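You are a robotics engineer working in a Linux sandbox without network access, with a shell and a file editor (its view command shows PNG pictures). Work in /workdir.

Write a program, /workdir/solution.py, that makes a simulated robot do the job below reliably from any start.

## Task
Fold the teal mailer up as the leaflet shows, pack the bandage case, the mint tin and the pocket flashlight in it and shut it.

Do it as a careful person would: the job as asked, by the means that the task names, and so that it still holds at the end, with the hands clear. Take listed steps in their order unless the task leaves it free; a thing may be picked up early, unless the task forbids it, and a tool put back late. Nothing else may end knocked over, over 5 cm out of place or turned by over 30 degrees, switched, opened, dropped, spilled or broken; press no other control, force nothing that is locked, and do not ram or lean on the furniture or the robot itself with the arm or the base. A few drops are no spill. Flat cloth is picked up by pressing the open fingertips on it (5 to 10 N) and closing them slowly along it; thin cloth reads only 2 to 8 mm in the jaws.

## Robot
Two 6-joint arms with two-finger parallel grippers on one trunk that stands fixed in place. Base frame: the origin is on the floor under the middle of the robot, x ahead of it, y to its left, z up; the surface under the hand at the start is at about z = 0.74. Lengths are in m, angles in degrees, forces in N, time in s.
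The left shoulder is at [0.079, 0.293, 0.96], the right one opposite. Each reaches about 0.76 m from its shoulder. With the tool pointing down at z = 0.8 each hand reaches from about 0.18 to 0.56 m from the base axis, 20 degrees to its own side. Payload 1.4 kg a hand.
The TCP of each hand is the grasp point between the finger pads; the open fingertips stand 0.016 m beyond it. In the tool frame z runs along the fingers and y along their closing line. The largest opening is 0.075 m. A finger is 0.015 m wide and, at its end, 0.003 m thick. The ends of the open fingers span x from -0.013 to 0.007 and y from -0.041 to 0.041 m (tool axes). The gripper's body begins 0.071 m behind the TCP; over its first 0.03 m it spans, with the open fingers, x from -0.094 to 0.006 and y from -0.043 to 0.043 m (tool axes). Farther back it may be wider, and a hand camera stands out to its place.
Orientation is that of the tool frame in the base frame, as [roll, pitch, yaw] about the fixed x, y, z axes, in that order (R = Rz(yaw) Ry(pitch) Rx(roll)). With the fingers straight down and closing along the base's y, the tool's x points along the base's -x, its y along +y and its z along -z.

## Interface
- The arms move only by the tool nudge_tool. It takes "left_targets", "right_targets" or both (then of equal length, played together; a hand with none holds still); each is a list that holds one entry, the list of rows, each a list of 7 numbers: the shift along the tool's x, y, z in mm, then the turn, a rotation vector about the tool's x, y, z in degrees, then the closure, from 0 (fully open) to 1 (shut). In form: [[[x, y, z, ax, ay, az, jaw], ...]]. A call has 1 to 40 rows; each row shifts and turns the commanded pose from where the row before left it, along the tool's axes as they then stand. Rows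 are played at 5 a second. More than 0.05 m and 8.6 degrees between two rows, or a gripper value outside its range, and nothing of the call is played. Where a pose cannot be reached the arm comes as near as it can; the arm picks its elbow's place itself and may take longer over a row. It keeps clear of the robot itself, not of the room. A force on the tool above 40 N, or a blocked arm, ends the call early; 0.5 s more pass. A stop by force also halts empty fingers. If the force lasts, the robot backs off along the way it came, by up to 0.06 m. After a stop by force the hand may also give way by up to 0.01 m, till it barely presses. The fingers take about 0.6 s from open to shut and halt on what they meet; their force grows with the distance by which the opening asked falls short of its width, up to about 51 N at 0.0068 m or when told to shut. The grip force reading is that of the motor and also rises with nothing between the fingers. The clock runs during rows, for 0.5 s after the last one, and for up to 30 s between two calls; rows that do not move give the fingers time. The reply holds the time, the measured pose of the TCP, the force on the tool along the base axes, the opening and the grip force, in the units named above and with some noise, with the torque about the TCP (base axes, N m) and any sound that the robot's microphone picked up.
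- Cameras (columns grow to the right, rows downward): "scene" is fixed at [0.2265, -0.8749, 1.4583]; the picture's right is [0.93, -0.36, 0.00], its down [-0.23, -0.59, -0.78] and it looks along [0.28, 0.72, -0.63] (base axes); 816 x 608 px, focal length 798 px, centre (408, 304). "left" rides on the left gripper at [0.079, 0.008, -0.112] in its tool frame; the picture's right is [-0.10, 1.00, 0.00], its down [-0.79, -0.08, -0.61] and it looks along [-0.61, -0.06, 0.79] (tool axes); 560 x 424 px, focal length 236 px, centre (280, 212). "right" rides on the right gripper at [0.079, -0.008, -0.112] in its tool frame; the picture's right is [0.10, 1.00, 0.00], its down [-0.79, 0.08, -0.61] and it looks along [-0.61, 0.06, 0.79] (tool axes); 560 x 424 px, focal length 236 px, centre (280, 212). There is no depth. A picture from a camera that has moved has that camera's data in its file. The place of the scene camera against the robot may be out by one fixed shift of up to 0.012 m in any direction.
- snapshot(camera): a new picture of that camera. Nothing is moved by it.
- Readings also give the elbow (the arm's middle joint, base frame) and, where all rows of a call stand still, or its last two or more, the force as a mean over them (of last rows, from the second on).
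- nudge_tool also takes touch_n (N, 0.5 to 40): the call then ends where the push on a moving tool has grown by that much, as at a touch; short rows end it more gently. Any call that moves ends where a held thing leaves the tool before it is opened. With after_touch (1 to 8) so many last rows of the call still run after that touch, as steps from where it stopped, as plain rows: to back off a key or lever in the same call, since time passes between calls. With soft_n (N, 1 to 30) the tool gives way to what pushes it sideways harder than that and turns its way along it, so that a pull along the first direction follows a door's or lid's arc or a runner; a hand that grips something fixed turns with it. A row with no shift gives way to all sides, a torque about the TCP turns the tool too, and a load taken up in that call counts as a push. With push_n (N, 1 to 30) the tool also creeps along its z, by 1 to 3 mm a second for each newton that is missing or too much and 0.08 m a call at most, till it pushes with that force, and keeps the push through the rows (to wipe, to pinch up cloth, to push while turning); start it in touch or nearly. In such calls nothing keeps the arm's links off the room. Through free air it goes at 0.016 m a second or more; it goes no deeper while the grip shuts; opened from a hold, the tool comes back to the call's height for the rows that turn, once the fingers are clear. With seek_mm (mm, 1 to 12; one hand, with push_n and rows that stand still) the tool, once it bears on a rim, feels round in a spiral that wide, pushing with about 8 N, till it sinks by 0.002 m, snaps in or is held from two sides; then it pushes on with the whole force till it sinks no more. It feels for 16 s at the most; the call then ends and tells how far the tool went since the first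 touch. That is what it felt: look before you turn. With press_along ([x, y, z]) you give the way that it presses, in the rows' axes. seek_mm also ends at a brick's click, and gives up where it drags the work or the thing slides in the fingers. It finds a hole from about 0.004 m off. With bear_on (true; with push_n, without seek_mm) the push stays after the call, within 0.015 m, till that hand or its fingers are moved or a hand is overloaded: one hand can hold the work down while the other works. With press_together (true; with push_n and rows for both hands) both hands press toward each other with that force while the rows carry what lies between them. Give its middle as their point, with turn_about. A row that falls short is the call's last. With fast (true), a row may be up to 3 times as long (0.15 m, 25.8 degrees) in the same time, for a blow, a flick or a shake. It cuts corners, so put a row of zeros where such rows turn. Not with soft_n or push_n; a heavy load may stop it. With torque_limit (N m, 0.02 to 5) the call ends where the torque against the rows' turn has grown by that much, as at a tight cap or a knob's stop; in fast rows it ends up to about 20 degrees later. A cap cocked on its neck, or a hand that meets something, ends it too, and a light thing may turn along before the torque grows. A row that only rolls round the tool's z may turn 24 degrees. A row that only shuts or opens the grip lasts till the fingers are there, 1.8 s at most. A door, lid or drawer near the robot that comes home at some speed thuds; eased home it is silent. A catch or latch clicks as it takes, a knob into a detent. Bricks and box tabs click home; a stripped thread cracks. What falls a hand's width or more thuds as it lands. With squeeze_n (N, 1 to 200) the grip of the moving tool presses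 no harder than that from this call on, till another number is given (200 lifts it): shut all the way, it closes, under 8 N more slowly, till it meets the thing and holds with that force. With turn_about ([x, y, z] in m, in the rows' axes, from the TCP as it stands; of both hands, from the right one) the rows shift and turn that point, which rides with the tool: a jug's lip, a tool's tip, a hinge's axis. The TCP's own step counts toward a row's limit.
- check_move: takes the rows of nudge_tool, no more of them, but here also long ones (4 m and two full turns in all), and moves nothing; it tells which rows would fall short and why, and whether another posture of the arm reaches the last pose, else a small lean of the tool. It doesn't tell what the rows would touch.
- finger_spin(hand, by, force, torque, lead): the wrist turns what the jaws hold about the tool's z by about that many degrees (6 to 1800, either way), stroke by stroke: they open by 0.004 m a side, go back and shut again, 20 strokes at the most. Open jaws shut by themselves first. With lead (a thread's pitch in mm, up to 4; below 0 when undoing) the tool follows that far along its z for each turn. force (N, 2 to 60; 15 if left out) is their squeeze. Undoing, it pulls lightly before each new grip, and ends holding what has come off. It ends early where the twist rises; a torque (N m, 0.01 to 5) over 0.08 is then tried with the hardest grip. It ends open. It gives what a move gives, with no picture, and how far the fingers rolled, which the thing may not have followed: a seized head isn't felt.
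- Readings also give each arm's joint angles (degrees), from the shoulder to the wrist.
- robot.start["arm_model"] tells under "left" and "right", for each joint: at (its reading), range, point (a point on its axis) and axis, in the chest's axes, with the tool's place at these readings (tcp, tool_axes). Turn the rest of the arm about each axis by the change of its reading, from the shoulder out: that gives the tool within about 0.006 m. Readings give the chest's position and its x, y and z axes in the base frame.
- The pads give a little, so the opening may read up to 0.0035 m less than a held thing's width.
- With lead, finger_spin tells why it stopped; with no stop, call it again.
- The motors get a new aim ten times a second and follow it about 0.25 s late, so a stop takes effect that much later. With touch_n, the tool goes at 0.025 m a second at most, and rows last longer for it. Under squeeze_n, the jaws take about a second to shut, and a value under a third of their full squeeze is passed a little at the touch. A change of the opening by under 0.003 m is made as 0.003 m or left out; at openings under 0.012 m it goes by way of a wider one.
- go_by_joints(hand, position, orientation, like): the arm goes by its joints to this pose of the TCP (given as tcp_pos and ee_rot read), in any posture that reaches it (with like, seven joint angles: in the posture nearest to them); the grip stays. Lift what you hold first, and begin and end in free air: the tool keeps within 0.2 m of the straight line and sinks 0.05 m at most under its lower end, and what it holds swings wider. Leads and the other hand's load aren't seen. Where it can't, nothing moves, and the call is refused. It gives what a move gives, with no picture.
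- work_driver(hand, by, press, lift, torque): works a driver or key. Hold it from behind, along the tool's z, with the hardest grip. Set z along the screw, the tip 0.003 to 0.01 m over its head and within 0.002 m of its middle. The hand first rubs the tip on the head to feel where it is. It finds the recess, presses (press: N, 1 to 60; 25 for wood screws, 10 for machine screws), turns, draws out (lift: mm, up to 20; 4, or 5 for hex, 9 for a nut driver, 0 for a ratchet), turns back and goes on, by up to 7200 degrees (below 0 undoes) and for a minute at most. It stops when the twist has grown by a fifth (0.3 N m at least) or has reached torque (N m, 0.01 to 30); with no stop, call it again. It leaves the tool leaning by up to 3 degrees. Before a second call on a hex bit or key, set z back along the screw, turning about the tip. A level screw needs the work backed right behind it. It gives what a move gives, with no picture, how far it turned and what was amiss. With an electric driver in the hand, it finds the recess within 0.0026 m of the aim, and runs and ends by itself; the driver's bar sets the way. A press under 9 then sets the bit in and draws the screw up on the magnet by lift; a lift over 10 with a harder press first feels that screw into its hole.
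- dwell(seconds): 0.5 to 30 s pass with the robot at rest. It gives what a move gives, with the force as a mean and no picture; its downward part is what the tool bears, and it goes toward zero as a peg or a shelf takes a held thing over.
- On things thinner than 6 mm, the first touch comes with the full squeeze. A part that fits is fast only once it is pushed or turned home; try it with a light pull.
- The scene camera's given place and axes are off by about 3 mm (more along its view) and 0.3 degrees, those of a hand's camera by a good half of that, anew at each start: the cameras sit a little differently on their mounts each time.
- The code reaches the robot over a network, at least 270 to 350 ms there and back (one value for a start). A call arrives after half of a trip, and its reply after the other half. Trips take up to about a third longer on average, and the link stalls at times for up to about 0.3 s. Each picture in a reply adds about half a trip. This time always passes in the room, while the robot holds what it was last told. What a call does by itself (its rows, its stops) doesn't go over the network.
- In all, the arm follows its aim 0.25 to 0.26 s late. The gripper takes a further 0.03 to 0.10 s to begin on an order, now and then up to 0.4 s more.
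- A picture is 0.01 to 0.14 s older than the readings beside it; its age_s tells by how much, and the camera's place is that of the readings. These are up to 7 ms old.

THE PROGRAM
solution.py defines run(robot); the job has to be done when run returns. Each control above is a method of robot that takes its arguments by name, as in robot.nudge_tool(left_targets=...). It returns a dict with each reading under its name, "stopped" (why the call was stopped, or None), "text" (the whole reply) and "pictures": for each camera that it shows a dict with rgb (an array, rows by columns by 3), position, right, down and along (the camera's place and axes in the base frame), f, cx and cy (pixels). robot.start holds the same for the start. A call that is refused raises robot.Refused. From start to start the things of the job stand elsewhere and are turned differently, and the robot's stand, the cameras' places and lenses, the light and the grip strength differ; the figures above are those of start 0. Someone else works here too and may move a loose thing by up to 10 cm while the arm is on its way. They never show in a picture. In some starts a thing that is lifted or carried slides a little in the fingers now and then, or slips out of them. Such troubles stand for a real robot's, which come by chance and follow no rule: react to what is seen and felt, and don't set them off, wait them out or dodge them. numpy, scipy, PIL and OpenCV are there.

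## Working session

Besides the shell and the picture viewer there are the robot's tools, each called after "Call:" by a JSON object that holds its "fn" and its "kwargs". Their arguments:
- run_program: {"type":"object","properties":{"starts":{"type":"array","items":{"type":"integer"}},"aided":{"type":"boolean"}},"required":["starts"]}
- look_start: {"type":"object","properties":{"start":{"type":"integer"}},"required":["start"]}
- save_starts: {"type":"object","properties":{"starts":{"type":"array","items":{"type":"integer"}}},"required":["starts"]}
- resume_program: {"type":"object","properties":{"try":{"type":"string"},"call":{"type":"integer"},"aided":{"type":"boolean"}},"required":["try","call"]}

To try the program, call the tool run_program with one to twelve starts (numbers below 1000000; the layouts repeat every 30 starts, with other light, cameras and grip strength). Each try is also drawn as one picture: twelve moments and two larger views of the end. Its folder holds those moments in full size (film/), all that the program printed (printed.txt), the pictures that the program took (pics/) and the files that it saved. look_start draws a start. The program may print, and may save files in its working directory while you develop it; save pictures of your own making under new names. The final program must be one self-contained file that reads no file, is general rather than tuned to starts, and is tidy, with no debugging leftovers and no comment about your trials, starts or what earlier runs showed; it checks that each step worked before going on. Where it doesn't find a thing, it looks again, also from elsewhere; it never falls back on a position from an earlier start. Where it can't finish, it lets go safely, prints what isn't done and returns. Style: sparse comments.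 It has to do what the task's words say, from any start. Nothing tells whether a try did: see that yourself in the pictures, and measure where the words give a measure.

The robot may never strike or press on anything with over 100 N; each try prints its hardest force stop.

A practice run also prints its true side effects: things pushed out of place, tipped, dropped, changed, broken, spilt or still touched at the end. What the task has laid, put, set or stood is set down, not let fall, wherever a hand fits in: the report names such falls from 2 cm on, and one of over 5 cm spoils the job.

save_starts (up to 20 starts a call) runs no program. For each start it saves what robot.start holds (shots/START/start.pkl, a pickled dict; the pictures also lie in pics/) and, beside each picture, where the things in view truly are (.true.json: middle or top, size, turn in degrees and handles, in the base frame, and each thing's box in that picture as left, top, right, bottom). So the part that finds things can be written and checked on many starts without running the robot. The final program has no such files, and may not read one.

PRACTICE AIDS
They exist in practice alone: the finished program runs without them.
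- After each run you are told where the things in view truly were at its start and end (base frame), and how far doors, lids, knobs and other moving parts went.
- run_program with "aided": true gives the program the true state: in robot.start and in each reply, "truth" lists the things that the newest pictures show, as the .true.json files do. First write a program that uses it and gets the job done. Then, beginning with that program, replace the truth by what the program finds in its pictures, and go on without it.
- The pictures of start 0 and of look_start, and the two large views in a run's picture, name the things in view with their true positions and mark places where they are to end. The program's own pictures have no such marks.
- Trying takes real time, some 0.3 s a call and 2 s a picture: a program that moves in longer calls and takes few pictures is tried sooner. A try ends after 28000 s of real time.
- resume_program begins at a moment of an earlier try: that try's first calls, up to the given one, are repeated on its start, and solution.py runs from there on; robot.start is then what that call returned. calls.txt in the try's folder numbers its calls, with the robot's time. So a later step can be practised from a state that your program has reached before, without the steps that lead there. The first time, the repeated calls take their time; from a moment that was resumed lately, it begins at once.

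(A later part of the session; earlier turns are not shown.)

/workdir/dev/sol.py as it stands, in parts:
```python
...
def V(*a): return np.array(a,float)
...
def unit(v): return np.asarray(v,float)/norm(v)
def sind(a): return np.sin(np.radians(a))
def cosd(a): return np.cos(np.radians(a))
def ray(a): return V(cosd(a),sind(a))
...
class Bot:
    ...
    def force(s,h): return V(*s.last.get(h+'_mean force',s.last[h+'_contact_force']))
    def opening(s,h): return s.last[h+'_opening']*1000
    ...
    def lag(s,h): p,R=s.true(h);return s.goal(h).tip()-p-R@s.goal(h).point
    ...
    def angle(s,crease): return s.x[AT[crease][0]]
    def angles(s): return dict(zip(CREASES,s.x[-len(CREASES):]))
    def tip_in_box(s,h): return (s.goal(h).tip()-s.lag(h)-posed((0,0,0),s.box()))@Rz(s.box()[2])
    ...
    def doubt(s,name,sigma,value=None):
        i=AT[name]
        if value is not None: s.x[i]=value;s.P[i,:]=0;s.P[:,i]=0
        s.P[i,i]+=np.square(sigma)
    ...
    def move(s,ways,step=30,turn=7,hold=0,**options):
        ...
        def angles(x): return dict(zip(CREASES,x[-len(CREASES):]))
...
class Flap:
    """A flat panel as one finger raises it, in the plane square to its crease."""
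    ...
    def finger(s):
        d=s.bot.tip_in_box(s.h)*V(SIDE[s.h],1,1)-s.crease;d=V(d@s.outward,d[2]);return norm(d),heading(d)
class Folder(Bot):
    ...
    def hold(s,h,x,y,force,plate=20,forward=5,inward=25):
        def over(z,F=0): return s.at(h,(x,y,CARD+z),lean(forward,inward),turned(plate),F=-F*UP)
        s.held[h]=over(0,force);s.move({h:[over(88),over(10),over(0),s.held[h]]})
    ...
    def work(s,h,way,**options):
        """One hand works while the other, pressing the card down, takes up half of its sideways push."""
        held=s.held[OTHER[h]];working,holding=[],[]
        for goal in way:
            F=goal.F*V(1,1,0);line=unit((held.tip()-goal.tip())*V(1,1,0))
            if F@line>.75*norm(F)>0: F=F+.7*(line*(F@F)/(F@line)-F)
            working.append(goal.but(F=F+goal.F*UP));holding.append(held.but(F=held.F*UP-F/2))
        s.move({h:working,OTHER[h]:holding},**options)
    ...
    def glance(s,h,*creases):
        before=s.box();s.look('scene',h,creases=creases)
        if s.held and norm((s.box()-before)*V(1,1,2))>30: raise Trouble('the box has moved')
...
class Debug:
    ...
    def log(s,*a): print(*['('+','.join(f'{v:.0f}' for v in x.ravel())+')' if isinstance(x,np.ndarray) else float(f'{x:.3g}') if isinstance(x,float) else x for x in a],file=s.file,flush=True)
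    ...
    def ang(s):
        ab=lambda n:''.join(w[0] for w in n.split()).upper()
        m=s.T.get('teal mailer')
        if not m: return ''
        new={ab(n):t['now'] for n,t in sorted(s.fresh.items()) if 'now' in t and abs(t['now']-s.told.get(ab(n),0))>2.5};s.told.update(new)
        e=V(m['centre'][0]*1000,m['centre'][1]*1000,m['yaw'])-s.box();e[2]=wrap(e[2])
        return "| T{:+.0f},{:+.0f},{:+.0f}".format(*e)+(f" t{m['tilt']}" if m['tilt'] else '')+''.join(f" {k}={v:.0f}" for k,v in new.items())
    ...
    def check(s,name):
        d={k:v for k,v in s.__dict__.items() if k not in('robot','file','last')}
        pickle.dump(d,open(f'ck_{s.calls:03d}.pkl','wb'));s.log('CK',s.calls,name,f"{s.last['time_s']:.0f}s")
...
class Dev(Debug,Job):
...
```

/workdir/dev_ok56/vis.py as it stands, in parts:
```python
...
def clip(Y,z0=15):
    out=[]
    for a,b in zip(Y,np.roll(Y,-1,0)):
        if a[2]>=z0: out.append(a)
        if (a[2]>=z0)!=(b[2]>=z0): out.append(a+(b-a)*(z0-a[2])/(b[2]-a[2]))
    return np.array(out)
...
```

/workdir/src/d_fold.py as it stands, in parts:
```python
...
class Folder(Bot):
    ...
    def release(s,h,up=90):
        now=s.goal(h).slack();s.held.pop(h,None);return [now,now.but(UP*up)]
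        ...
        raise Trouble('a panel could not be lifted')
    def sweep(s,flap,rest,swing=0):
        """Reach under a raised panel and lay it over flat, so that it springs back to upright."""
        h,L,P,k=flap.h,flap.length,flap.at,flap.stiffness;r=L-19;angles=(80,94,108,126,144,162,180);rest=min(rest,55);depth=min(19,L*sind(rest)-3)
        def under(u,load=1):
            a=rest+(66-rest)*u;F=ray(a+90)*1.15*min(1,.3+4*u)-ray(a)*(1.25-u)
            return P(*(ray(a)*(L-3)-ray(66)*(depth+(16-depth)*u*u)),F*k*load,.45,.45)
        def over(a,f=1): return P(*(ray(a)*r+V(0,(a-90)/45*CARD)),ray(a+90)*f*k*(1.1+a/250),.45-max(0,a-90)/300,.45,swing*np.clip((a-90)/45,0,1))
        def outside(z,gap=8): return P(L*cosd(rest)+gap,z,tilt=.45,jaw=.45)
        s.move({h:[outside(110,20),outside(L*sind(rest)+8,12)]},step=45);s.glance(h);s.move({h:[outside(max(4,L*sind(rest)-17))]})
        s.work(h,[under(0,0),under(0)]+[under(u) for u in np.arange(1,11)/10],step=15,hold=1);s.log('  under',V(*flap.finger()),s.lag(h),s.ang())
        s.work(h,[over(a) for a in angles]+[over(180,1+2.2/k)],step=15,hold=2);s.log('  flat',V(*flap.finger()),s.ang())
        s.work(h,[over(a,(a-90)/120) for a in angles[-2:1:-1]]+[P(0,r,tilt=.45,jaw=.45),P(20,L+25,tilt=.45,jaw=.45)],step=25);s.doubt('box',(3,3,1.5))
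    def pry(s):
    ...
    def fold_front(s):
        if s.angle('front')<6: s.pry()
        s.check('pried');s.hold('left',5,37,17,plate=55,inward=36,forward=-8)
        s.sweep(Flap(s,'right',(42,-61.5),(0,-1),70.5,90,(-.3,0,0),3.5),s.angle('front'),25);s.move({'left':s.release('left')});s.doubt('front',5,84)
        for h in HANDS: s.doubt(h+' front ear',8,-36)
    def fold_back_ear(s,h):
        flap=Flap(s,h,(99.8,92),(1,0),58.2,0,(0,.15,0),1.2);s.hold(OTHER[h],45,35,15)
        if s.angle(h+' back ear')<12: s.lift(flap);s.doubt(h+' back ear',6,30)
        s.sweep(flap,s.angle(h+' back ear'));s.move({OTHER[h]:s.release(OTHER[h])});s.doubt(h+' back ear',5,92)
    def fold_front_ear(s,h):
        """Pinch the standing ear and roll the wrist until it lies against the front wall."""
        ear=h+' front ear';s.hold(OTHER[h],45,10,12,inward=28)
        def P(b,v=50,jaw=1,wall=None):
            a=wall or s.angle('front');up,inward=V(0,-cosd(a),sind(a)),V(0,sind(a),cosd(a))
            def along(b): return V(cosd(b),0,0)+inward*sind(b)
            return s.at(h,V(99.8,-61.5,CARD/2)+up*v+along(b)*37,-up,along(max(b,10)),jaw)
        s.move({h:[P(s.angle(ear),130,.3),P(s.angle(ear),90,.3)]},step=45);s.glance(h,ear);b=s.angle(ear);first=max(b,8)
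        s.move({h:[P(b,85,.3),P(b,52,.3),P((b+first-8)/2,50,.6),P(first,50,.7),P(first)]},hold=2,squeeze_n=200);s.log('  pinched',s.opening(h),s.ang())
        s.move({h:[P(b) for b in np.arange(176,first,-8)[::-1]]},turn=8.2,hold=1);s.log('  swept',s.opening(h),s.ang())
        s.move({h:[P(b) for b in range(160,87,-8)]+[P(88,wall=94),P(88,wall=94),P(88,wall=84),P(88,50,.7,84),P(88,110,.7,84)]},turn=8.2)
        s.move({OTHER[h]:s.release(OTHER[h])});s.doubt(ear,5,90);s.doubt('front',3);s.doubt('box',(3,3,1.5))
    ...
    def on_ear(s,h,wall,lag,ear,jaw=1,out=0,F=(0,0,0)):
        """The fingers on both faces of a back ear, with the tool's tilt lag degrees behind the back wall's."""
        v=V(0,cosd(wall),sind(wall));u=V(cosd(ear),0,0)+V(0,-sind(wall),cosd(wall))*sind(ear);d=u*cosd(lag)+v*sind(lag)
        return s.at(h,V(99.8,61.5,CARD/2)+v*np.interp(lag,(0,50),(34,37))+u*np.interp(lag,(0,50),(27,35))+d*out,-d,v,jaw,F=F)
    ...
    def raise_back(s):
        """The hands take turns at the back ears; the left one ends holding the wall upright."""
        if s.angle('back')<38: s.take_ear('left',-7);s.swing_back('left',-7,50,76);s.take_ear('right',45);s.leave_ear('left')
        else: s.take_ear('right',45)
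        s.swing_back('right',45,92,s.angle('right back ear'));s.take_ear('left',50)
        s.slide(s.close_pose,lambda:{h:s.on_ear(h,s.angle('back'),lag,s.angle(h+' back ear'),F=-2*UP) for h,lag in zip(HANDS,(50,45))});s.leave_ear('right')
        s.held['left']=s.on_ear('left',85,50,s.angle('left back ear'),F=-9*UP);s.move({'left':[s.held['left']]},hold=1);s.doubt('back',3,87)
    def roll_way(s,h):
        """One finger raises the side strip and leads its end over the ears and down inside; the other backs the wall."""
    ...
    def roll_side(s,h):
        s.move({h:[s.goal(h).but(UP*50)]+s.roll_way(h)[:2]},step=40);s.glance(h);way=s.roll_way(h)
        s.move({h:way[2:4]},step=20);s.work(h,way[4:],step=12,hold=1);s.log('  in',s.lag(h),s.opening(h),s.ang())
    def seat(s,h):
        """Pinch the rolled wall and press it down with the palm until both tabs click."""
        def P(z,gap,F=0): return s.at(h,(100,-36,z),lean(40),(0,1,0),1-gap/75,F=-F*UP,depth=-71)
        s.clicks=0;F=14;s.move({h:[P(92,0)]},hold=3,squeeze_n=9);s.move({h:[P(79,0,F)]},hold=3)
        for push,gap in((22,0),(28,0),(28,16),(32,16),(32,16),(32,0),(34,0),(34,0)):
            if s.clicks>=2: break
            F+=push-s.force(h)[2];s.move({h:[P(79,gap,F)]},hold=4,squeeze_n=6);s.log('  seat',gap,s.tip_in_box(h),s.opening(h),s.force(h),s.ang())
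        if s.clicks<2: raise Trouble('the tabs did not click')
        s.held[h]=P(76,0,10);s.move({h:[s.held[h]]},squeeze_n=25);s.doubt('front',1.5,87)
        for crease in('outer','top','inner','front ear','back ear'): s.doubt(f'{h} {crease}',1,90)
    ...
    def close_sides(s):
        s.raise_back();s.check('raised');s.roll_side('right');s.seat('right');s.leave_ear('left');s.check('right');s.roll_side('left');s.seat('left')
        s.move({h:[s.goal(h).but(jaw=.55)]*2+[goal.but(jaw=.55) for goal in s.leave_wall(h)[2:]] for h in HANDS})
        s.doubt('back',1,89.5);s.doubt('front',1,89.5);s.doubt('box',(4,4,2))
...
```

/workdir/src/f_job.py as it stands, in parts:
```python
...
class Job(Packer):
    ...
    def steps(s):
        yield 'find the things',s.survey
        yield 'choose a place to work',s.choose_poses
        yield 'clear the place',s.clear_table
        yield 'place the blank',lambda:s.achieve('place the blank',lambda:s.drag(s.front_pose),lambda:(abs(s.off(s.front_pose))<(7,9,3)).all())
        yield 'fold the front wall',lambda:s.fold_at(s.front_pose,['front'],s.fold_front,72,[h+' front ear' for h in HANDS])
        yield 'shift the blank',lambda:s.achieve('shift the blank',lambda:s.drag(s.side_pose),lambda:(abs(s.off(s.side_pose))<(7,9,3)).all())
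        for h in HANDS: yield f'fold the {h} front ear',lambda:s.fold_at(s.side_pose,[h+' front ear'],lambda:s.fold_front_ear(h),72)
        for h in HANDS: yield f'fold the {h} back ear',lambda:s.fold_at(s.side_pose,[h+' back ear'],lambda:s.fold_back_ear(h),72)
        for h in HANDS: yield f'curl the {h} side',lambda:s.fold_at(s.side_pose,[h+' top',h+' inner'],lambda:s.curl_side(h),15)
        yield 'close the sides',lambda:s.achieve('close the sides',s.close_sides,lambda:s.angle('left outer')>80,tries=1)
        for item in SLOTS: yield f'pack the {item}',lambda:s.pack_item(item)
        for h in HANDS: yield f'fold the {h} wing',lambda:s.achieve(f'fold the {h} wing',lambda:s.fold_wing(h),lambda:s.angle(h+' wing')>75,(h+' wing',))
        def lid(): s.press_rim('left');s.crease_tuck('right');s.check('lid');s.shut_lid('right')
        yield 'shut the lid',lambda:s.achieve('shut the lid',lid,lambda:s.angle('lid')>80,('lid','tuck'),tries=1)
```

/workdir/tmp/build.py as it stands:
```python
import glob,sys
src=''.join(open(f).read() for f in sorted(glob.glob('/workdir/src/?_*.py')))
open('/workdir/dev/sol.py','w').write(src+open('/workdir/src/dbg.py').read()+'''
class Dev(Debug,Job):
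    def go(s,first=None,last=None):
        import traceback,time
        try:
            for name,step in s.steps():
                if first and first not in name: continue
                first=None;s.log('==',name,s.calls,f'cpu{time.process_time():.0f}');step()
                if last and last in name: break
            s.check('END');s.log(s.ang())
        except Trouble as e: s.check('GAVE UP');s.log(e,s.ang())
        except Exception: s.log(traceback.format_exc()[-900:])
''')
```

```bash
cd /workdir; cut -c1-200 runs/046*/log.txt | tail -22; echo; cut -c1-200 runs/048*/log.txt | tail -32; grep -n "def seat" -A14 dev/job.py | cut -c1-260
```

```text
  held | T[0.413, -0.009, 0.742] y-93.0 t0 FW=79 LBE=77 LFE=89 LIW=32 LWT=6 RBE=90 RFE=89 RWT=22
look close [(215, 330), (86, 104)] med 0.32 box [422.3, -11.1, -93.1] front=81 back=85 fearR=90 bearR=92 topR=16 innerR=13 fearL=90 bearL=76 topL=10 innerL=27
  behind [255.8, 14.7, 26.6] | T[0.413, -0.009, 0.742] y-93.0 t0 BW=85 FW=79 LBE=77 LFE=89 LIW=32 LWT=6 RIW=6 RWT=22
  in [71.0, 13.6, 88.2] [0.6, -4.4, -4.2] 47.3 | T[0.411, -0.007, 0.741] y-95.0 t0 LBE=79 LFE=89 LWT=6 RBE=94 RFE=94 RIW=17 ROW=91 RWT=50
  in [50.3, 17.2, 60.4] [-8.2, -0.8, 7.3] 47.5 | T[0.411, -0.007, 0.741] y-95.0 t0 LBE=79 LFE=89 LWT=6 RBE=105 RFE=98 RIW=51 ROW=91 RWT=64
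  in [73.8, 23.0, 43.8] [-10.4, 5.0, 14.5] 22.1 | T[0.413, -0.008, 0.741] y-93.0 t0 LBE=78 LFE=89 LWT=6 RBE=93 RFE=92 RIW=103 ROW=90 RWT=54
   a [92.4, -30.2, 105.2] 18.9 6.3 [-2.6, -1.4, 4.7] | T[0.415, -0.009, 0.741] y-92.0 t0 LBE=77 LFE=89 LWT=6 RBE=90 RFE=89 RIW=110 ROW=90 RWT=54 None
   b [92.9, -32.0, 83.9] 18.1 7.3 [0.1, -0.6, 16.8] | T[0.415, -0.009, 0.741] y-92.0 t0 LBE=77 LFE=89 LIW=32 LWT=6 RBE=90 RFE=90 RIW=114 ROW=90 RWT=56 None
   c [95.8, -35.7, 79.0] 14.6 5.0 [-0.6, -0.1, 25.3] | T[0.415, -0.009, 0.741] y-92.0 t0 LBE=77 LFE=89 LIW=32 LWT=6 RBE=90 RFE=90 RIW=113 ROW=90 RWT=61 None
   d [98.0, -36.8, 76.2] 9.5 6.0 [0.3, -0.3, 32.3] | T[0.415, -0.009, 0.741] y-92.0 t0 LBE=77 LFE=89 LIW=32 LWT=6 RBE=90 RFE=90 RIW=111 ROW=90 RWT=68 None
   e [97.9, -37.0, 75.6] 8.9 28.4 [0.0, -0.3, 32.3] | T[0.415, -0.009, 0.741] y-92.0 t0 BW=85 LBE=77 LFE=89 LIW=32 LWT=6 RBE=90 RFE=90 RIW=105 ROW=90 RWT=75 None
   f [98.0, -37.0, 75.1] 9.2 7.3 [0.2, 2.0, 31.3] | T[0.415, -0.009, 0.741] y-92.0 t0 BW=85 LBE=77 LFE=89 LIW=32 LWT=6 RBE=90 RFE=90 RIW=101 ROW=90 RWT=79 None
EXTRA heard click, click
   open [87.8, -35.0, 79.5] 39.2 0.0 [1.5, 4.1, 17.9] | T[0.415, -0.01, 0.741] y-92.0 t0 BW=85 LBE=77 LFE=89 LIW=32 LWT=6 RBE=90 RFE=90 RIW=99 ROW=90 RWT=81 None
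   free [98.9, -94.5, 150.9] 39.7 0.0 [1.8, 1.4, -1.3] | T[0.415, -0.01, 0.742] y-93.0 t1 FW=87 LBE=77 LFE=89 LIW=32 LWT=6 RBE=90 RFE=90 RIW=98 ROW=90 RWT=81 None
look end [(205, 326), (70, 138), (101, 201)] med 0.45 box [422.2, -10.8, -93.2] front=81 back=85 fearR=90 bearR=91 outerR=90 topR=90 innerR=90 fearL=92 bearL=77 topL=10 innerL=28
| T[0.415, -0.01, 0.742] y-93.0 t1 LBE=77 LFE=89 LIW=32 LWT=6 RBE=90 RFE=90 RIW=98 ROW=90 RWT=81
CHECKPOINT closed 143

  left | T[0.414, -0.009, 0.742] y-93.0 t0 BW=86 LBE=77 LFE=89 LLW=-1 LWT=6 RBE=90 RFE=90 RIW=100 ROW=90 RWT=80
look close [(119, 333), (106, 113)] med 0.51 box [422.5, -11.7, -93.0] front=87 back=85 fearR=90 bearR=90 outerR=90 topR=90 innerR=90 fearL=90 bearL=76 topL=10 innerL=27
  behind [-247.7, 17.0, 23.9] | T[0.414, -0.009, 0.742] y-93.0 t0 BW=86 FW=87 LIW=32 LWT=6 RBE=90 RFE=90 RIW=100 ROW=90 RWT=80
  in [-81.5, 14.1, 30.8] [2.7, -3.9, 1.4] 21.1 | T[0.415, -0.011, 0.741] y-93.0 t0 BW=86 FW=87 LBE=90 LFE=90 LIW=132 LOW=90 LWT=31 RBE=90 RFE=90 RIW=100 ROW=90 RWT=80
CHECKPOINT preL 145
   a [-97.6, -37.9, 95.6] 17.8 5.2 [-4.4, 2.1, 3.9] | T[0.415, -0.011, 0.741] y-93.0 t0 BW=86 FW=87 LBE=90 LFE=90 LIW=128 LOW=90 LWT=40 RBE=90 RFE=90 RIW=100 ROW=90 RWT=80
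   b [-100.4, -37.8, 83.2] 9.2 9.5 [-3.5, 0.8, 20.7] | T[0.415, -0.011, 0.741] y-93.0 t0 BW=86 LBE=90 LFE=90 LIW=113 LOW=90 LWT=67 RBE=90 RFE=90 RIW=100 ROW=90 RWT=80
   c0 [-100.7, -37.9, 83.0] 9.2 9.2 [-2.6, 0.5, 21.8] | T[0.415, -0.011, 0.741] y-93.0 t0 BW=86 LBE=90 LFE=90 LIW=112 LOW=90 LWT=68 RBE=90 RFE=90 RIW=100 ROW=90 RWT=80
   c0 [-101.8, -40.0, 79.0] 9.2 10.3 [-3.4, 0.7, 26.0] | T[0.415, -0.011, 0.741] y-93.0 t0 BW=86 LBE=90 LFE=90 LIW=105 LOW=90 LWT=75 RBE=90 RFE=90 RIW=100 ROW=90 RWT=80
EXTRA heard click, click
   c16 [-100.8, -41.7, 75.6] 16.2 0.0 [-3.4, -0.8, 26.6] | T[0.415, -0.011, 0.741] y-93.0 t0 BW=88 LBE=90 LFE=90 LIW=92 LOW=90 LWT=88 RBE=90 RFE=90 RIW=100 ROW=90 RWT=80
CHECKPOINT left 151
look end [(97, 297), (157, 246), (177, 263)] med 0.6 box [422.6, -11.7, -93.1] front=88 back=85 fearR=90 bearR=90 outerR=90 topR=90 innerR=90 fearL=90 bearL=90 outerL=90 topL=90 innerL=90
| T[0.415, -0.011, 0.741] y-94.0 t0 BW=89 FW=89 LIW=88 LLW=-1 LOW=90 LWT=91 RIW=99 ROW=90 RWT=81
CHECKPOINT closed 156
156:    def seat(s,h,plan=((22,0),(28,0),(28,16),(32,16),(32,16),(32,0),(34,0),(34,0))):
157-        n=h[0].upper();s.clicks=0
158-        def S(z,gap,F=0): return s.at(h,(100,-36,z),lean(40),(0,1,0),1-gap/75,F=(0,0,-F),depth=-71)
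159-        def say(t): s.log('  ',t,s.tipat(h),s.opening(h),s.last[h+'_gripper_force'],s.force(h),s.ang())
160-        s.move({h:[S(92,0)]},hold=3,squeeze_n=9);say('a')
161-        F=14;s.move({h:[S(79,0,F)]},hold=3);say('b')
162-        for want,gap in plan:
163-            if s.clicks>=2: break
164-            F+=want-s.force(h)[2];s.move({h:[S(79,gap,F)]},hold=4,squeeze_n=6);say(f'c{gap}')
165-        s.held={**s.held,h:S(76,0,10)};s.move({h:[s.held[h]]},squeeze_n=25)
166-        for k in('outer','top','inner'): s.doubt(k+n,1,90)
167-        for k in('fear','bear'): s.doubt(k+n,.5,90)
168-        s.doubt('front',1.5,87)
169-    def unseat(s,h,deep=True):
170-        g=s.arm[h].goal;f=g.but(F=(0,0,0),jaw=.55);s.held={k:v for k,v in s.held.items() if k!=h}
```

```bash
cd /workdir; cut -c1-200 runs/074*/log.txt | tail -32; sed -n 1,30p runs/026_start30/log.txt | cut -c1-150
```

```text
g0 q30 F16 (94,-31,98) 12.2 25.8 (-12,-4,31) top 53 in 120 fez 40 bez 38 FW 77 BW 85 0
g14 q7 F20 (93,-31,85) 22.6 5.8 (-3,1,22) top 44 in 120 fez 40 bez 38 FW 77 BW 86 0
g0 q20 F20 (98,-31,83) 10.3 15.3 (-2,-1,24) top 54 in 123 fez 39 bez 38 FW 77 BW 86 0
g12 q7 F20 (97,-31,83) 10.6 0.9 (-1,-0,23) top 61 in 117 fez 39 bez 38 FW 77 BW 86 0
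CK 274 stall 470s
g12 q7 F20 (98,-31,83) 10.4 0.1 (-1,0,22) top 67 in 112 fez 39 bez 39 FW 77 BW 83 0
g12 q7 F20 (99,-31,82) 10.4 0.4 (-0,1,23) top 69 in 110 fez 35 bez 39 FW 91 BW 83 0
g12 q7 F20 (100,-30,82) 10.4 1.0 (1,0,22) top 69 in 110 fez 35 bez 39 FW 91 BW 83 0
  searched 0.0256 0.14 (462,7,-60)
look 281 tests 2.6% (408,19,-91)  | T-4,-1,-2 t2 FW=91 RWT=69
g0 q20 F20 (100,-29,82) 8.7 19.2 (-0,-1,23) top 69 in 111 fez 35 bez 39 FW 91 BW 83 0
g12 q7 F22 (100,-29,82) 13.7 8.7 (-1,-1,25) top 70 in 105 fez 35 bez 39 FW 91 BW 83 0
g16 q7 F24 (100,-29,80) 16.3 0.2 (0,1,25) top 71 in 104 fez 35 bez 39 FW 91 BW 83 0
look front [(89, 160)] med 0.19 box [420.3, -6.0, -92.0] 
   front r,z [65.7, -2.7] | T[0.411, -0.006, 0.741] y-92.0 t0 
   front r,z [38.5, 51.8] | T[0.411, -0.006, 0.741] y-92.0 t0 FW=52
   front r,z [-39.3, 39.5] | T[0.411, -0.006, 0.741] y-92.0 t0 FW=135 LFE=-1 RFE=-1
   front r,z [-49.4, 17.5] | T[0.411, -0.006, 0.741] y-92.0 t0 FW=160 LFE=-70 RFE=-70
   front r,z [26.6, 95.3] | T[0.411, -0.006, 0.741] y-92.0 t0 FW=84 LFE=-36 RFE=-36
look bearR [(127, 178)] med 0.24 box [418.6, -6.4, -92.1] front=90
   bearR r,z [55.8, -1.3] | T[0.411, -0.006, 0.741] y-92.0 t0 FW=84 LFE=-36
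   bearR r,z [38.9, 41.3] | T[0.411, -0.006, 0.741] y-92.0 t0 FW=84 LFE=-36 RBE=46
   bearR r,z [-34.2, 30.5] | T[0.411, -0.006, 0.741] y-92.0 t0 FW=84 LFE=-36 RBE=142
   bearR r,z [-41.2, 7.3] | T[0.411, -0.006, 0.741] y-92.0 t0 FW=84 LFE=-36 RBE=172
   bearR r,z [25.9, 80.9] | T[0.411, -0.006, 0.741] y-92.0 t0 FW=84 LFE=-36 RBE=95
look bearL [(126, 176)] med 0.23 box [420.0, -8.1, -92.2] front=90 bearR=91
   bearL r,z [56.8, 0.1] | T[0.411, -0.006, 0.741] y-92.0 t0 FW=84 RBE=95 RFE=-36
   bearL r,z [42.8, 38.5] | T[0.411, -0.006, 0.741] y-92.0 t0 FW=84 LBE=41 RBE=95 RFE=-36
   bearL r,z [35.7, 39.8] | T[0.412, -0.008, 0.741] y-93.0 t0 FW=84 LBE=43 RBE=95 RFE=-36
   bearL r,z [-2.7, 3.1] | T[0.412, -0.012, 0.741] y-93.0 t0 FW=84 RBE=94 RFE=-36
   bearL r,z [25.7, 78.6] | T[0.412, -0.012, 0.741] y-93.0 t0 FW=84 LBE=10 RBE=94 RFE=-36
look end [(218, 369), (222, 374), (244, 377)] med 0.26 box [419.5, -10.9, -93.2] front=92 bearR=91 bearL=92
| T[0.412, -0.011, 0.742] y-93.0 t0 FW=84 LBE=10 LFE=-36 RBE=94 RFE=-36
CHECKPOINT front 49
```

```bash
cd /workdir
cat > dev/exp.py <<'E'
from sol import *
def tests(s):
    s.hold('left',5,37,17,plate=55,inward=36,forward=-8)
    flap=Flap(s,'right',(42,-61.5),(0,-1),70.5,90,(-.3,0,0),3.5);rest=s.angle('front');swing=25
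    h,L,P,k=flap.h,flap.length,flap.at,flap.stiffness;r=L-19;angles=(80,94,108,126,144);rest=min(rest,55);depth=min(19,L*sind(rest)-3)
    def under(u,load=1):
        a=rest+(66-rest)*u;F=ray(a+90)*1.15*min(1,.3+4*u)-ray(a)*(1.25-u)
        return P(*(ray(a)*(L-3)-ray(66)*(depth+(16-depth)*u*u)),F*k*load,.45,.45)
    def over(a,f=1): return P(*(ray(a)*r+V(0,(a-90)/45*CARD)),ray(a+90)*f*k*(1.1+a/250),.45-max(0,a-90)/300,.45,swing*np.clip((a-90)/45,0,1))
    def outside(z,gap=8): return P(L*cosd(rest)+gap,z,tilt=.45,jaw=.45)
    s.move({h:[outside(110,20),outside(L*sind(rest)+8,12)]},step=45);s.glance(h);s.move({h:[outside(max(4,L*sind(rest)-17))]})
    s.work(h,[under(0,0),under(0)]+[under(u) for u in np.arange(1,11)/10],step=15,hold=1);s.log('  under',V(*flap.finger()),s.lag(h),s.ang())
    s.work(h,[over(a) for a in angles],step=15,hold=2);s.log('  144',V(*flap.finger()),s.force(h),s.ang());s.check('144')
    for a,F in((150,9),(155,13),(160,17),(165,21),(170,25),(172,28)):
        s.work(h,[P(*(ray(a)*58+V(0,3)),ray(a+84)*F,.2,.45,swing)],hold=3);s.log('  press',a,F,V(*flap.finger()),s.force(h),s.ang())
    s.work(h,[over(a,(a-90)/120) for a in (162,144,126,108)]+[P(0,r,tilt=.45,jaw=.45),P(20,L+25,tilt=.45,jaw=.45)],step=25);s.log(s.ang())
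E
python3 tmp/build.py; cat > solution.py <<'E'
import sys; sys.path.insert(0,'/workdir/dev')
from exp import *
def run(robot): tests(Dev(robot,'/workdir/runs/068_start31/ck_102.pkl'))
E
```

```text
(no output)
```

Call:
{"fn": "resume_program", "kwargs": {"try": "068_start31", "call": 102, "aided": true}}

```text
start 31: the program ran to its end; ended at 184 s after 14 calls; force stops 0; side effects: welcome box is still touched; picture: runs/075_start31/film.png
truly, at the start (base frame, m): teal mailer middle [0.314, 0.168, 0.741], turned -92.0 degrees; bandage case middle [0.294, 0.521, 0.748], turned -12.0 degrees; teal mailer inside top [0.318, 0.167, 0.743], turned -92.0 degrees; mint tin middle [0.484, 0.387, 0.748], turned -33.0 degrees; pocket flashlight middle [0.208, -0.18, 0.748], turned 30.0 degrees; teal mailer right outer wall middle [0.308, 0.029, 0.741], turned to 0.0 degrees (shut 90.0, open 0.0); teal mailer right wall top middle [0.306, -0.01, 0.741], turned to 0.0 degrees (shut 90.0, open 0.0); teal mailer right front ear middle [0.213, 0.044, 0.741], turned to -0.0 degrees (shut 90.0, open 0.0); teal mailer left front ear middle [0.224, 0.299, 0.741], turned to -0.0 degrees (shut 90.0, open 0.0); teal mailer right inner wall middle [0.305, -0.048, 0.741], turned to 0.0 degrees (shut 90.0, open 0.0); teal mailer left wall top middle [0.322, 0.345, 0.741], turned to 0.0 degrees (shut 90.0, open 0.0); teal mailer left inner wall middle [0.323, 0.383, 0.741], turned to 0.0 degrees (shut 90.0, open 0.0); teal mailer left outer wall middle [0.32, 0.306, 0.741], turned to 0.0 degrees (shut 90.0, open 0.0); teal mailer right back ear middle [0.404, 0.036, 0.741], turned to 0.0 degrees (shut 90.0, open 0.0); teal mailer front wall middle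 [0.217, 0.172, 0.741], turned to 0.0 degrees (shut 90.0, open 0.0); teal mailer left back ear middle [0.415, 0.291, 0.741], turned to 0.0 degrees (shut 90.0, open 0.0)
truly, at the end (base frame, m): teal mailer middle [0.407, 0.072, 0.741], turned -93.0 degrees; bandage case middle [0.327, 0.537, 0.748], turned 41.0 degrees; teal mailer inside top [0.411, 0.072, 0.743], turned -93.0 degrees; mint tin middle [0.484, 0.387, 0.748], turned -33.0 degrees; pocket flashlight middle [0.342, -0.391, 0.748], turned -18.0 degrees; teal mailer back wall middle [0.504, 0.066, 0.741], turned to -0.0 degrees (shut 90.0, open 0.0); teal mailer front wall middle [0.349, 0.075, 0.777], turned to 95.6 degrees (shut 90.0, open 0.0); teal mailer right front ear middle [0.323, -0.044, 0.777], turned to -43.7 degrees (shut 90.0, open 0.0); teal mailer left back ear middle [0.51, 0.194, 0.742], turned to 0.0 degrees (shut 90.0, open 0.0); teal mailer left outer wall middle [0.415, 0.211, 0.741], turned to -0.0 degrees (shut 90.0, open 0.0); teal mailer lid middle [0.599, 0.061, 0.742], turned to 0.0 degrees (shut 90.0, open 0.0); teal mailer right back ear middle [0.495, -0.061, 0.742], turned to 0.0 degrees (shut 90.0, open 0.0); teal mailer right outer wall middle [0.399, -0.067, 0.741], turned to 0.0 degrees (shut 90.0, open 0.0); teal mailer left front ear middle [0.337, 0.196, 0.777], turned to -43.7 degrees (shut 90.0, open 0.0); teal mailer left wall top middle [0.417, 0.249, 0.742], turned to 0.1 degrees (shut 90.0, open 0.0); teal mailer left lid wing middle [0.606, 0.179, 0.742], turned to 0.0 degrees (shut 90.0, open 0.0)
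truly, parts that move: teal mailer right outer wall turns from 90 (shut) to 0 (open) degrees: 0 at the start, 0 to 0.2 on the way, 0 at the end; teal mailer right wall top turns from 90 (shut) to 0 (open) degrees: 0 at the start, 0 to 0.1 on the way, 0.1 at the end; teal mailer right front ear turns from 90 (shut) to 0 (open) degrees: -0 at the start, -78.9 to -0 on the way, -43.7 at the end; teal mailer left front ear turns from 90 (shut) to 0 (open) degrees: -0 at the start, -78.9 to -0 on the way, -43.7 at the end; teal mailer right inner wall turns from 90 (shut) to 0 (open) degrees: 0 at the start, 0 to 0 on the way, -0 at the end; teal mailer left wall top turns from 90 (shut) to 0 (open) degrees: 0 at the start, 0 to 0.1 on the way, 0.1 at the end; teal mailer left inner wall turns from 90 (shut) to 0 (open) degrees: 0 at the start, 0 to 0 on the way, 0 at the end; teal mailer left outer wall turns from 90 (shut) to 0 (open) degrees: 0 at the start, 0 to 0.1 on the way, -0 at the end
```

```bash
cd /workdir; tmp/lg ''
```

```text
look 106 glance 0.5% (421,70,-94)  | T-14,+2,+1
  under (53,67) (-0,-5,-1) | T-14,+2,+1 FW=66
  144 (49,134) (-7,-3,5) | T-14,+2,+1 FW=137 LFE=-4 RFE=-4
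CK 109 144 169s
  press 150 9 (50,140) (-9,-0,7) | T-14,+2,+1 FW=141 LFE=-13 RFE=-13
  press 155 13 (49,145) (-9,1,12) | T-14,+2,+1 FW=146 LFE=-26 RFE=-26
  press 160 17 (49,158) (-9,0,16) | T-14,+2,+1 FW=158 LFE=-66 RFE=-66
  press 165 21 (48,161) (-11,0,21) | T-14,+2,+1 FW=161 LFE=-78 RFE=-78
  press 170 25 (47,163) (-10,1,28) | T-14,+2,+1
  press 172 28 (44,168) (-10,0,31) | T-14,+2,+1
| T-14,+2,+1 FW=96 LFE=-44 RFE=-44
```

```bash
cd /workdir; cat > dev/exp.py <<'E'
from sol import *
def tests(s):
    flap=Flap(s,'right',(42,-61.5),(0,-1),70.5,90,(-.3,0,0),3.5);swing=25
    h,L,P,k=flap.h,flap.length,flap.at,flap.stiffness;r=L-19
    def over(a,f=1): return P(*(ray(a)*r+V(0,(a-90)/45*CARD)),ray(a+90)*f*k*(1.1+a/250),.45-max(0,a-90)/300,.45,swing*np.clip((a-90)/45,0,1))
    def now(): return [round(s.T[n]['now'],1) for n in('front wall','right front ear')]
    for F in(16,19,22,25,28):
        s.work(h,[over(a) for a in(108,126,144)]+[P(*(ray(165)*58+V(0,3)),ray(165+90)*F,.2,.45,swing)],hold=3,step=15);s.log('  press',F,V(*flap.finger()),s.force(h),now())
        s.work(h,[over(a,(a-90)/120) for a in (162,144,126,108)]+[P(0,r,tilt=.45,jaw=.45),P(20,r,tilt=.45,jaw=.45)],step=25,hold=1);s.log(now(),s.ang())
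E
cat > solution.py <<'E'
import sys; sys.path.insert(0,'/workdir/dev')
from exp import *
def run(robot): tests(Dev(robot,'/workdir/runs/075_start31/ck_109.pkl'))
E
```

```text
(no output)
```

Call:
{"fn": "resume_program", "kwargs": {"try": "075_start31", "call": 109, "aided": true}}

```text
start 31: the program ran to its end; ended at 206 s after 10 calls; force stops 0; side effects: welcome box is still touched; picture: runs/076_start31/film.png
truly, at the start (base frame, m): teal mailer middle [0.314, 0.168, 0.741], turned -92.0 degrees; bandage case middle [0.294, 0.521, 0.748], turned -12.0 degrees; teal mailer inside top [0.318, 0.167, 0.743], turned -92.0 degrees; mint tin middle [0.484, 0.387, 0.748], turned -33.0 degrees; pocket flashlight middle [0.208, -0.18, 0.748], turned 30.0 degrees; teal mailer right outer wall middle [0.308, 0.029, 0.741], turned to 0.0 degrees (shut 90.0, open 0.0); teal mailer right wall top middle [0.306, -0.01, 0.741], turned to 0.0 degrees (shut 90.0, open 0.0); teal mailer right front ear middle [0.213, 0.044, 0.741], turned to -0.0 degrees (shut 90.0, open 0.0); teal mailer left front ear middle [0.224, 0.299, 0.741], turned to -0.0 degrees (shut 90.0, open 0.0); teal mailer right inner wall middle [0.305, -0.048, 0.741], turned to 0.0 degrees (shut 90.0, open 0.0); teal mailer left wall top middle [0.322, 0.345, 0.741], turned to 0.0 degrees (shut 90.0, open 0.0); teal mailer left inner wall middle [0.323, 0.383, 0.741], turned to 0.0 degrees (shut 90.0, open 0.0); teal mailer left outer wall middle [0.32, 0.306, 0.741], turned to 0.0 degrees (shut 90.0, open 0.0); teal mailer right back ear middle [0.404, 0.036, 0.741], turned to 0.0 degrees (shut 90.0, open 0.0); teal mailer front wall middle [0.217, 0.172, 0.741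], turned to 0.0 degrees (shut 90.0, open 0.0); teal mailer left back ear middle [0.415, 0.291, 0.741], turned to 0.0 degrees (shut 90.0, open 0.0)
truly, at the end (base frame, m): teal mailer middle [0.407, 0.072, 0.741], turned -93.0 degrees; bandage case middle [0.327, 0.537, 0.748], turned 41.0 degrees; teal mailer inside top [0.411, 0.071, 0.743], turned -93.0 degrees; mint tin middle [0.484, 0.387, 0.748], turned -33.0 degrees; pocket flashlight middle [0.342, -0.391, 0.748], turned -18.0 degrees; teal mailer back wall middle [0.504, 0.066, 0.741], turned to -0.0 degrees (shut 90.0, open 0.0); teal mailer front wall middle [0.349, 0.075, 0.777], turned to 96.6 degrees (shut 90.0, open 0.0); teal mailer right front ear middle [0.323, -0.043, 0.778], turned to -44.8 degrees (shut 90.0, open 0.0); teal mailer left back ear middle [0.51, 0.194, 0.742], turned to 0.0 degrees (shut 90.0, open 0.0); teal mailer right outer wall middle [0.399, -0.067, 0.741], turned to 0.0 degrees (shut 90.0, open 0.0); teal mailer left outer wall middle [0.415, 0.21, 0.741], turned to -0.0 degrees (shut 90.0, open 0.0); teal mailer lid middle [0.599, 0.061, 0.742], turned to 0.0 degrees (shut 90.0, open 0.0); teal mailer right back ear middle [0.495, -0.061, 0.742], turned to 0.0 degrees (shut 90.0, open 0.0); teal mailer right wall top middle [0.397, -0.106, 0.742], turned to 0.1 degrees (shut 90.0, open 0.0); teal mailer left front ear middle [0.337, 0.195, 0.778], turned to -44.8 degrees (shut 90.0, open 0.0); teal mailer left wall top middle [0.417, 0.249, 0.742], turned to 0.1 degrees (shut 90.0, open 0.0)
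truly, parts that move: teal mailer right outer wall turns from 90 (shut) to 0 (open) degrees: 0 at the start, 0 to 0.1 on the way, 0 at the end; teal mailer right wall top turns from 90 (shut) to 0 (open) degrees: 0 at the start, 0 to 0.1 on the way, 0.1 at the end; teal mailer right front ear turns from 90 (shut) to 0 (open) degrees: -0 at the start, -78.9 to -0 on the way, -44.8 at the end; teal mailer left front ear turns from 90 (shut) to 0 (open) degrees: -0 at the start, -78.9 to -0 on the way, -44.8 at the end; teal mailer right inner wall turns from 90 (shut) to 0 (open) degrees: 0 at the start, 0 to 0 on the way, -0 at the end; teal mailer left wall top turns from 90 (shut) to 0 (open) degrees: 0 at the start, 0 to 0.1 on the way, 0.1 at the end; teal mailer left inner wall turns from 90 (shut) to 0 (open) degrees: 0 at the start, 0 to 0 on the way, 0 at the end; teal mailer left outer wall turns from 90 (shut) to 0 (open) degrees: 0 at the start, 0 to 0.1 on the way, -0 at the end
```

```bash
cd /workdir; tmp/lg ''
```

```text
  press 16 (55,152) (-8,0,19) [152.4, -45.2]
[85.5, -34.6] | T-14,+2,+1 FW=86 LFE=-35 RFE=-35
  press 19 (59,161) (-8,-0,20) [161.4, -78.3]
[91.9, -40.1] | T-14,+2,+1 FW=92 LFE=-40 RFE=-40
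  press 22 (59,161) (-8,1,21) [161.7, -78.9]
[94.6, -42.8] | T-14,+2,+1 FW=95 LFE=-43 RFE=-43
  press 25 (61,162) (-8,1,25) [162.0, -78.9]
[95.9, -44.2] | T-14,+2,+1
  press 28 (62,163) (-9,1,26) [162.1, -78.8]
[96.6, -44.8] | T-14,+2,+1
```

```bash
cd /workdir
python3 - <<'E'
p='/workdir/src/d_fold.py';t=open(p).read()
def rep(a,b):
    global t
    assert t.count(a)==1,a
    t=t.replace(a,b)
rep("def sweep(s,flap,rest,swing=0):","def sweep(s,flap,rest,flat,press,swing=0):")
rep("r=L-19;angles=(80,94,108,126,144,162,180);","r=L-19;angles=[a for a in(80,94,108,126,144,162) if a<flat-10];")
rep("s.work(h,[over(a) for a in angles]+[over(180,1+2.2/k)],step=15,hold=2);","down=over(flat).but(F=unit(over(flat).F)*press).but((over(flat).tip()-P(0,0).tip())*press/160)\n        s.work(h,[over(a) for a in angles]+[down],step=15,hold=3);")
rep("for a in angles[-2:1:-1]]","for a in(162,144,126,108)]")
rep("s.angle('front'),25);s.move({'left':s.release('left')});s.doubt('front',5,84)","s.angle('front'),165,20,25);s.move({'left':s.release('left')});s.doubt('front',5,90)")
rep("s.doubt(h+' front ear',8,-36)","s.doubt(h+' front ear',8,-40)")
rep("s.sweep(flap,s.angle(h+' back ear'));","s.sweep(flap,s.angle(h+' back ear'),180,6);")
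rep("a=wall or s.angle('front');up","a=wall or min(s.angle('front'),88 if b>0 else 99);up")
rep("""s.move({h:[P(s.angle(ear),130,.3),P(s.angle(ear),90,.3)]},step=45)""","""s.move({h:[P(s.angle(ear),130,.2),P(s.angle(ear),90,.2)]},step=45)""")
rep("[P(b,85,.3),P(b,52,.3),","[P(b,85,.2),P(b,52,.2),")
rep("""[P(88,wall=94),P(88,wall=94),P(88,wall=84),P(88,50,.7,84),P(88,110,.7,84)]""","""[P(88,wall=93),P(88,wall=93),P(88,wall=89),P(88,50,.7,89),P(88,110,.7,89)]""")
old=t[t.index("        s.clicks=0;F=14;"):t.index("        if s.clicks<2: raise")]
rep(old,"""        s.clicks=0;F=14;s.move({h:[P(92,0)]},hold=3,squeeze_n=9);s.move({h:[P(79,0,F)]},hold=3)
        for push,gap,squeeze in((22,0,9),(25,16,6),(25,0,25),(27,14,6),(27,0,25),(29,14,6),(29,16,6)):
            if s.clicks>=2: break
            F=min(F+push-s.force(h)[2],26);s.move({h:[P(79,gap,F)]},hold=4,squeeze_n=squeeze);s.log('  seat',gap,F,s.tip_in_box(h),s.opening(h),s.force(h),s.ang())
""")
rep("""        s.held['left']=s.on_ear('left',85,50,s.angle('left back ear'),F=-9*UP);s.move({'left':[s.held['left']]},hold=1);s.doubt('back',3,87)
""","""        s.hold_back(85)
    def hold_back(s,wall):
        s.held['left']=s.on_ear('left',wall,50,s.angle('left back ear'),F=-9*UP);s.move({'left':[s.held['left']]},hold=1);s.doubt('back',2,wall+1)
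""")
rep("s.roll_side('right');s.seat('right')","s.roll_side('right');s.hold_back(90);s.check('rolled');s.seat('right')")
open(p,'w').write(t)
p='/workdir/src/f_job.py';t=open(p).read()
rep("s.fold_front,72,","s.fold_front,85,")
open(p,'w').write(t)
E
tmp/rs 068 102 'fold the front wall' 'close the sides'
```

```text
(no output)
```

Call:
{"fn": "resume_program", "kwargs": {"try": "068_start31", "call": 102, "aided": true}}

```text
start 31: the program ran to its end; ended at 476 s after 175 calls; force stops 0; side effects: none; picture: runs/077_start31/film.png
truly, at the start (base frame, m): teal mailer middle [0.314, 0.168, 0.741], turned -92.0 degrees; bandage case middle [0.294, 0.521, 0.748], turned -12.0 degrees; teal mailer inside top [0.318, 0.167, 0.743], turned -92.0 degrees; mint tin middle [0.484, 0.387, 0.748], turned -33.0 degrees; pocket flashlight middle [0.208, -0.18, 0.748], turned 30.0 degrees; teal mailer right outer wall middle [0.308, 0.029, 0.741], turned to 0.0 degrees (shut 90.0, open 0.0); teal mailer right wall top middle [0.306, -0.01, 0.741], turned to 0.0 degrees (shut 90.0, open 0.0); teal mailer right front ear middle [0.213, 0.044, 0.741], turned to -0.0 degrees (shut 90.0, open 0.0); teal mailer left front ear middle [0.224, 0.299, 0.741], turned to -0.0 degrees (shut 90.0, open 0.0); teal mailer right inner wall middle [0.305, -0.048, 0.741], turned to 0.0 degrees (shut 90.0, open 0.0); teal mailer left wall top middle [0.322, 0.345, 0.741], turned to 0.0 degrees (shut 90.0, open 0.0); teal mailer left inner wall middle [0.323, 0.383, 0.741], turned to 0.0 degrees (shut 90.0, open 0.0); teal mailer left outer wall middle [0.32, 0.306, 0.741], turned to 0.0 degrees (shut 90.0, open 0.0); teal mailer right back ear middle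 [0.404, 0.036, 0.741], turned to 0.0 degrees (shut 90.0, open 0.0); teal mailer front wall middle [0.217, 0.172, 0.741], turned to 0.0 degrees (shut 90.0, open 0.0); teal mailer left back ear middle [0.415, 0.291, 0.741], turned to 0.0 degrees (shut 90.0, open 0.0)
truly, at the end (base frame, m): teal mailer middle [0.388, 0.022, 0.778], turned -96.0 degrees; bandage case middle [0.327, 0.537, 0.748], turned 41.0 degrees; mint tin middle [0.484, 0.387, 0.748], turned -33.0 degrees; pocket flashlight middle [0.342, -0.391, 0.748], turned -18.0 degrees; teal mailer right wall top middle [0.405, -0.131, 0.823], turned to 48.5 degrees (shut 90.0, open 0.0); teal mailer right inner wall middle [0.422, -0.104, 0.843], turned to 45.7 degrees (shut 90.0, open 0.0); teal mailer left inner wall middle [0.424, 0.229, 0.796], turned to 29.7 degrees (shut 90.0, open 0.0); teal mailer right front ear middle [0.369, -0.077, 0.829], turned to 89.3 degrees (shut 90.0, open 0.0); teal mailer left front ear middle [0.391, 0.125, 0.829], turned to 84.6 degrees (shut 90.0, open 0.0); teal mailer right outer wall middle [0.39, -0.106, 0.799], turned to 48.4 degrees (shut 90.0, open 0.0); teal mailer left wall top middle [0.408, 0.199, 0.779], turned to 6.2 degrees (shut 90.0, open 0.0); teal mailer left outer wall middle [0.404, 0.16, 0.778], turned to 0.2 degrees (shut 90.0, open 0.0); teal mailer right back ear middle [0.457, -0.088, 0.773], turned to 86.2 degrees (shut 90.0, open 0.0); teal mailer front wall middle [0.356, 0.025, 0.844], turned to 84.6 degrees (shut 90.0, open 0.0); teal mailer left back ear middle [0.48, 0.118, 0.773], turned to 79.2 degrees (shut 90.0, open 0.0); teal mailer right lid wing middle [0.554, -0.115, 0.757], turned to 0.1 degrees (shut 90.0, open 0.0)
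truly, parts that move: teal mailer right outer wall turns from 90 (shut) to 0 (open) degrees: 0 at the start, 0 to 89.1 on the way, 48.4 at the end; teal mailer right wall top turns from 90 (shut) to 0 (open) degrees: 0 at the start, 0 to 88.8 on the way, 48.5 at the end; teal mailer right front ear turns from 90 (shut) to 0 (open) degrees: -0 at the start, -51.9 to 167.4 on the way, 89.3 at the end; teal mailer left front ear turns from 90 (shut) to 0 (open) degrees: -0 at the start, -51.9 to 161.7 on the way, 84.6 at the end; teal mailer right inner wall turns from 90 (shut) to 0 (open) degrees: 0 at the start, 0 to 83.8 on the way, 45.7 at the end; teal mailer left wall top turns from 90 (shut) to 0 (open) degrees: 0 at the start, 0 to 19.7 on the way, 6.2 at the end; teal mailer left inner wall turns from 90 (shut) to 0 (open) degrees: 0 at the start, 0 to 64.7 on the way, 29.7 at the end; teal mailer left outer wall turns from 90 (shut) to 0 (open) degrees: 0 at the start, 0 to 0.4 on the way, 0.2 at the end
```

```bash
cd /workdir; tmp/lg ''
```

```text
== fold the front wall 102 cpu1
CK 102 fold the front 152s
CK 102 pried 152s
look 106 glance 0.5% (421,70,-94)  | T-14,+2,+1
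  under (52,67) (-1,-4,-1) | T-14,+2,+1 FW=67
  flat (48,154) | T-14,+2,+1 FW=154 LFE=-52 RFE=-52
look 115 achieve 0.0% (421,71,-93) front=85 lfe=-35 rfe=-36 | T-14,+1,+0 FW=84 LFE=-37 RFE=-37
== shift the blank 115 cpu2
CK 115 shift the blank 182s
  stroke (1, 0) 50 (421,71,-93) (345,30,-90)
look 118 stroke 0.1% (421,71,-93)  | T-14,+1,+0
  slid (-11,4,1) (8,8,2)
look 124 stroke 0.1% (360,37,-92)  | T-14,+1,+0
  stroke (1, 0) 50 (360,37,-92) (345,30,-90)
look 127 stroke 0.1% (360,37,-92)  | T-14,+1,+0
  slid (-11,4,1) (-0,4,2)
look 133 stroke 0.2% (351,30,-91)  | T-13,+1,+0
look 137 achieve 0.0% (351,30,-91)  | T-13,+1,+0
== fold the left front ear 137 cpu4
CK 137 fold the left front ear 209s
look 141 glance 0.0% (352,30,-91)  | T-14,+1,+0
  pinched 2.1 | T-14,+1,+0 LFE=10
  swept 2.7 | T-9,+1,-4 FW=80 LFE=162 RFE=-34
look 149 achieve 0.0% (355,29,-95) lfe=90 | T-14,+2,-0 FW=85 LFE=85
== fold the right front ear 149 cpu5
CK 149 fold the right front ear 238s
LIMIT 150 right (41,-3,129,53,95,118) (255,-99,871)
look 153 glance 0.0% (355,30,-95)  | T-14,+1,-0
LIMIT 153 right (40,5,135,39,91,118) (254,-92,824)
  pinched 2.1 | T-16,+1,-1 RFE=15
  swept 2.3 | T-13,-1,+2 RFE=167
look 161 achieve 0.0% (356,28,-93) rfe=90 | T-14,+1,+0 RFE=86
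== fold the left back ear 161 cpu6
CK 161 fold the left back ear 268s
look 166 glance 0.0% (355,28,-93)  | T-13,+1,+0
  push (-2,-1) | T-13,+1,+0
  lift (-2,60) | T-13,+1,+0 LBE=61
look 175 glance 0.0% (355,28,-93) lbe=28 | T-13,+1,+0 LBE=28
  under (30,64) (1,2,9) | T-13,+1,+0 LBE=66
  flat (38,171) | T-13,+1,+0 LBE=172
look 184 achieve 0.0% (356,28,-93) lbe=96 | T-14,+1,+0 LBE=94
== fold the right back ear 184 cpu8
CK 184 fold the right back ear 308s
look 189 glance 0.0% (356,28,-93)  | T-14,+1,+0
  push (-3,-1) | T-14,+1,+0
  lift (-1,61) | T-14,+1,+0 RBE=60
look 197 glance 0.1% (356,28,-93) rbe=27 | T-14,+1,+0 RBE=27
  under (36,65) (3,-1,4) | T-14,+1,+0 RBE=66
  flat (37,168) | T-14,+1,+0 RBE=172
look 206 achieve 0.0% (356,28,-93) rbe=96 | T-14,+1,+0 RBE=94
== curl the left side 206 cpu9
CK 206 fold the left top 347s
look 211 glance 0.0% (356,28,-93)  | T-14,+1,+0
  push (-3,-1) | T-14,+1,+0
  lift (-2,82) | T-14,+1,+0 LIW=65 LWT=20
look 222 achieve 0.0% (356,28,-93) lt=22 li=17 | T-14,+1,+0 LIW=30 LWT=6
== curl the right side 222 cpu10
CK 222 fold the right top 375s
look 227 glance 0.0% (356,28,-93)  | T-14,+1,+0
  push (-4,-0) | T-14,+1,+0
  lift (1,81) | T-14,+1,+0 RIW=21 RWT=58
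look 238 achieve 0.0% (356,29,-93) rt=18 ri=13 | T-14,+0,+0 RIW=6 RWT=26
== close the sides 238 cpu11
CK 238 close the sides 404s
look 241 glance 0.1% (356,29,-93) lo=-3 | T-14,+0,+0
  pinch (1,-1,2) 2.1 | T-15,+0,+0 LBE=97
  swung (-1,1,2) | T-11,-3,+0 BW=50 LBE=75
look 249 glance 0.0% (359,25,-93) back=49 lbe=76 | T-13,+1,-0
  pinch (0,2,1) 2.1 | T-13,+1,-0
  swung (2,0,-1) | T-13,+1,+1 BW=92
look 257 glance 0.3% (360,25,-93) back=92 | T-14,+1,+1
  pinch (-6,2,-6) 2.1 | T-12,+1,-1 LBE=78
CK 264 raised 449s
look 267 glance 0.0% (409,20,-91) back=85 rt=15 | T-15,+0,-0 BW=86
STOP 269 row 31 (right hand): the held thing left the tool; the commanded
TROUBLE stopped in row 31 (right hand): the held thing lef | T-15,+3,-1 RBE=89 RFE=89 RIW=77 ROW=89 RWT=89
  searched 0.143 0.121 (442,70,-96)
look 277 achieve 14.3% (409,19,-91)  | T-21,+3,-5 t36 RBE=86 RIW=46 ROW=48 RWT=48
CK 277 GAVE UP 474s
could not close the sides | T-21,+3,-5 t36
```

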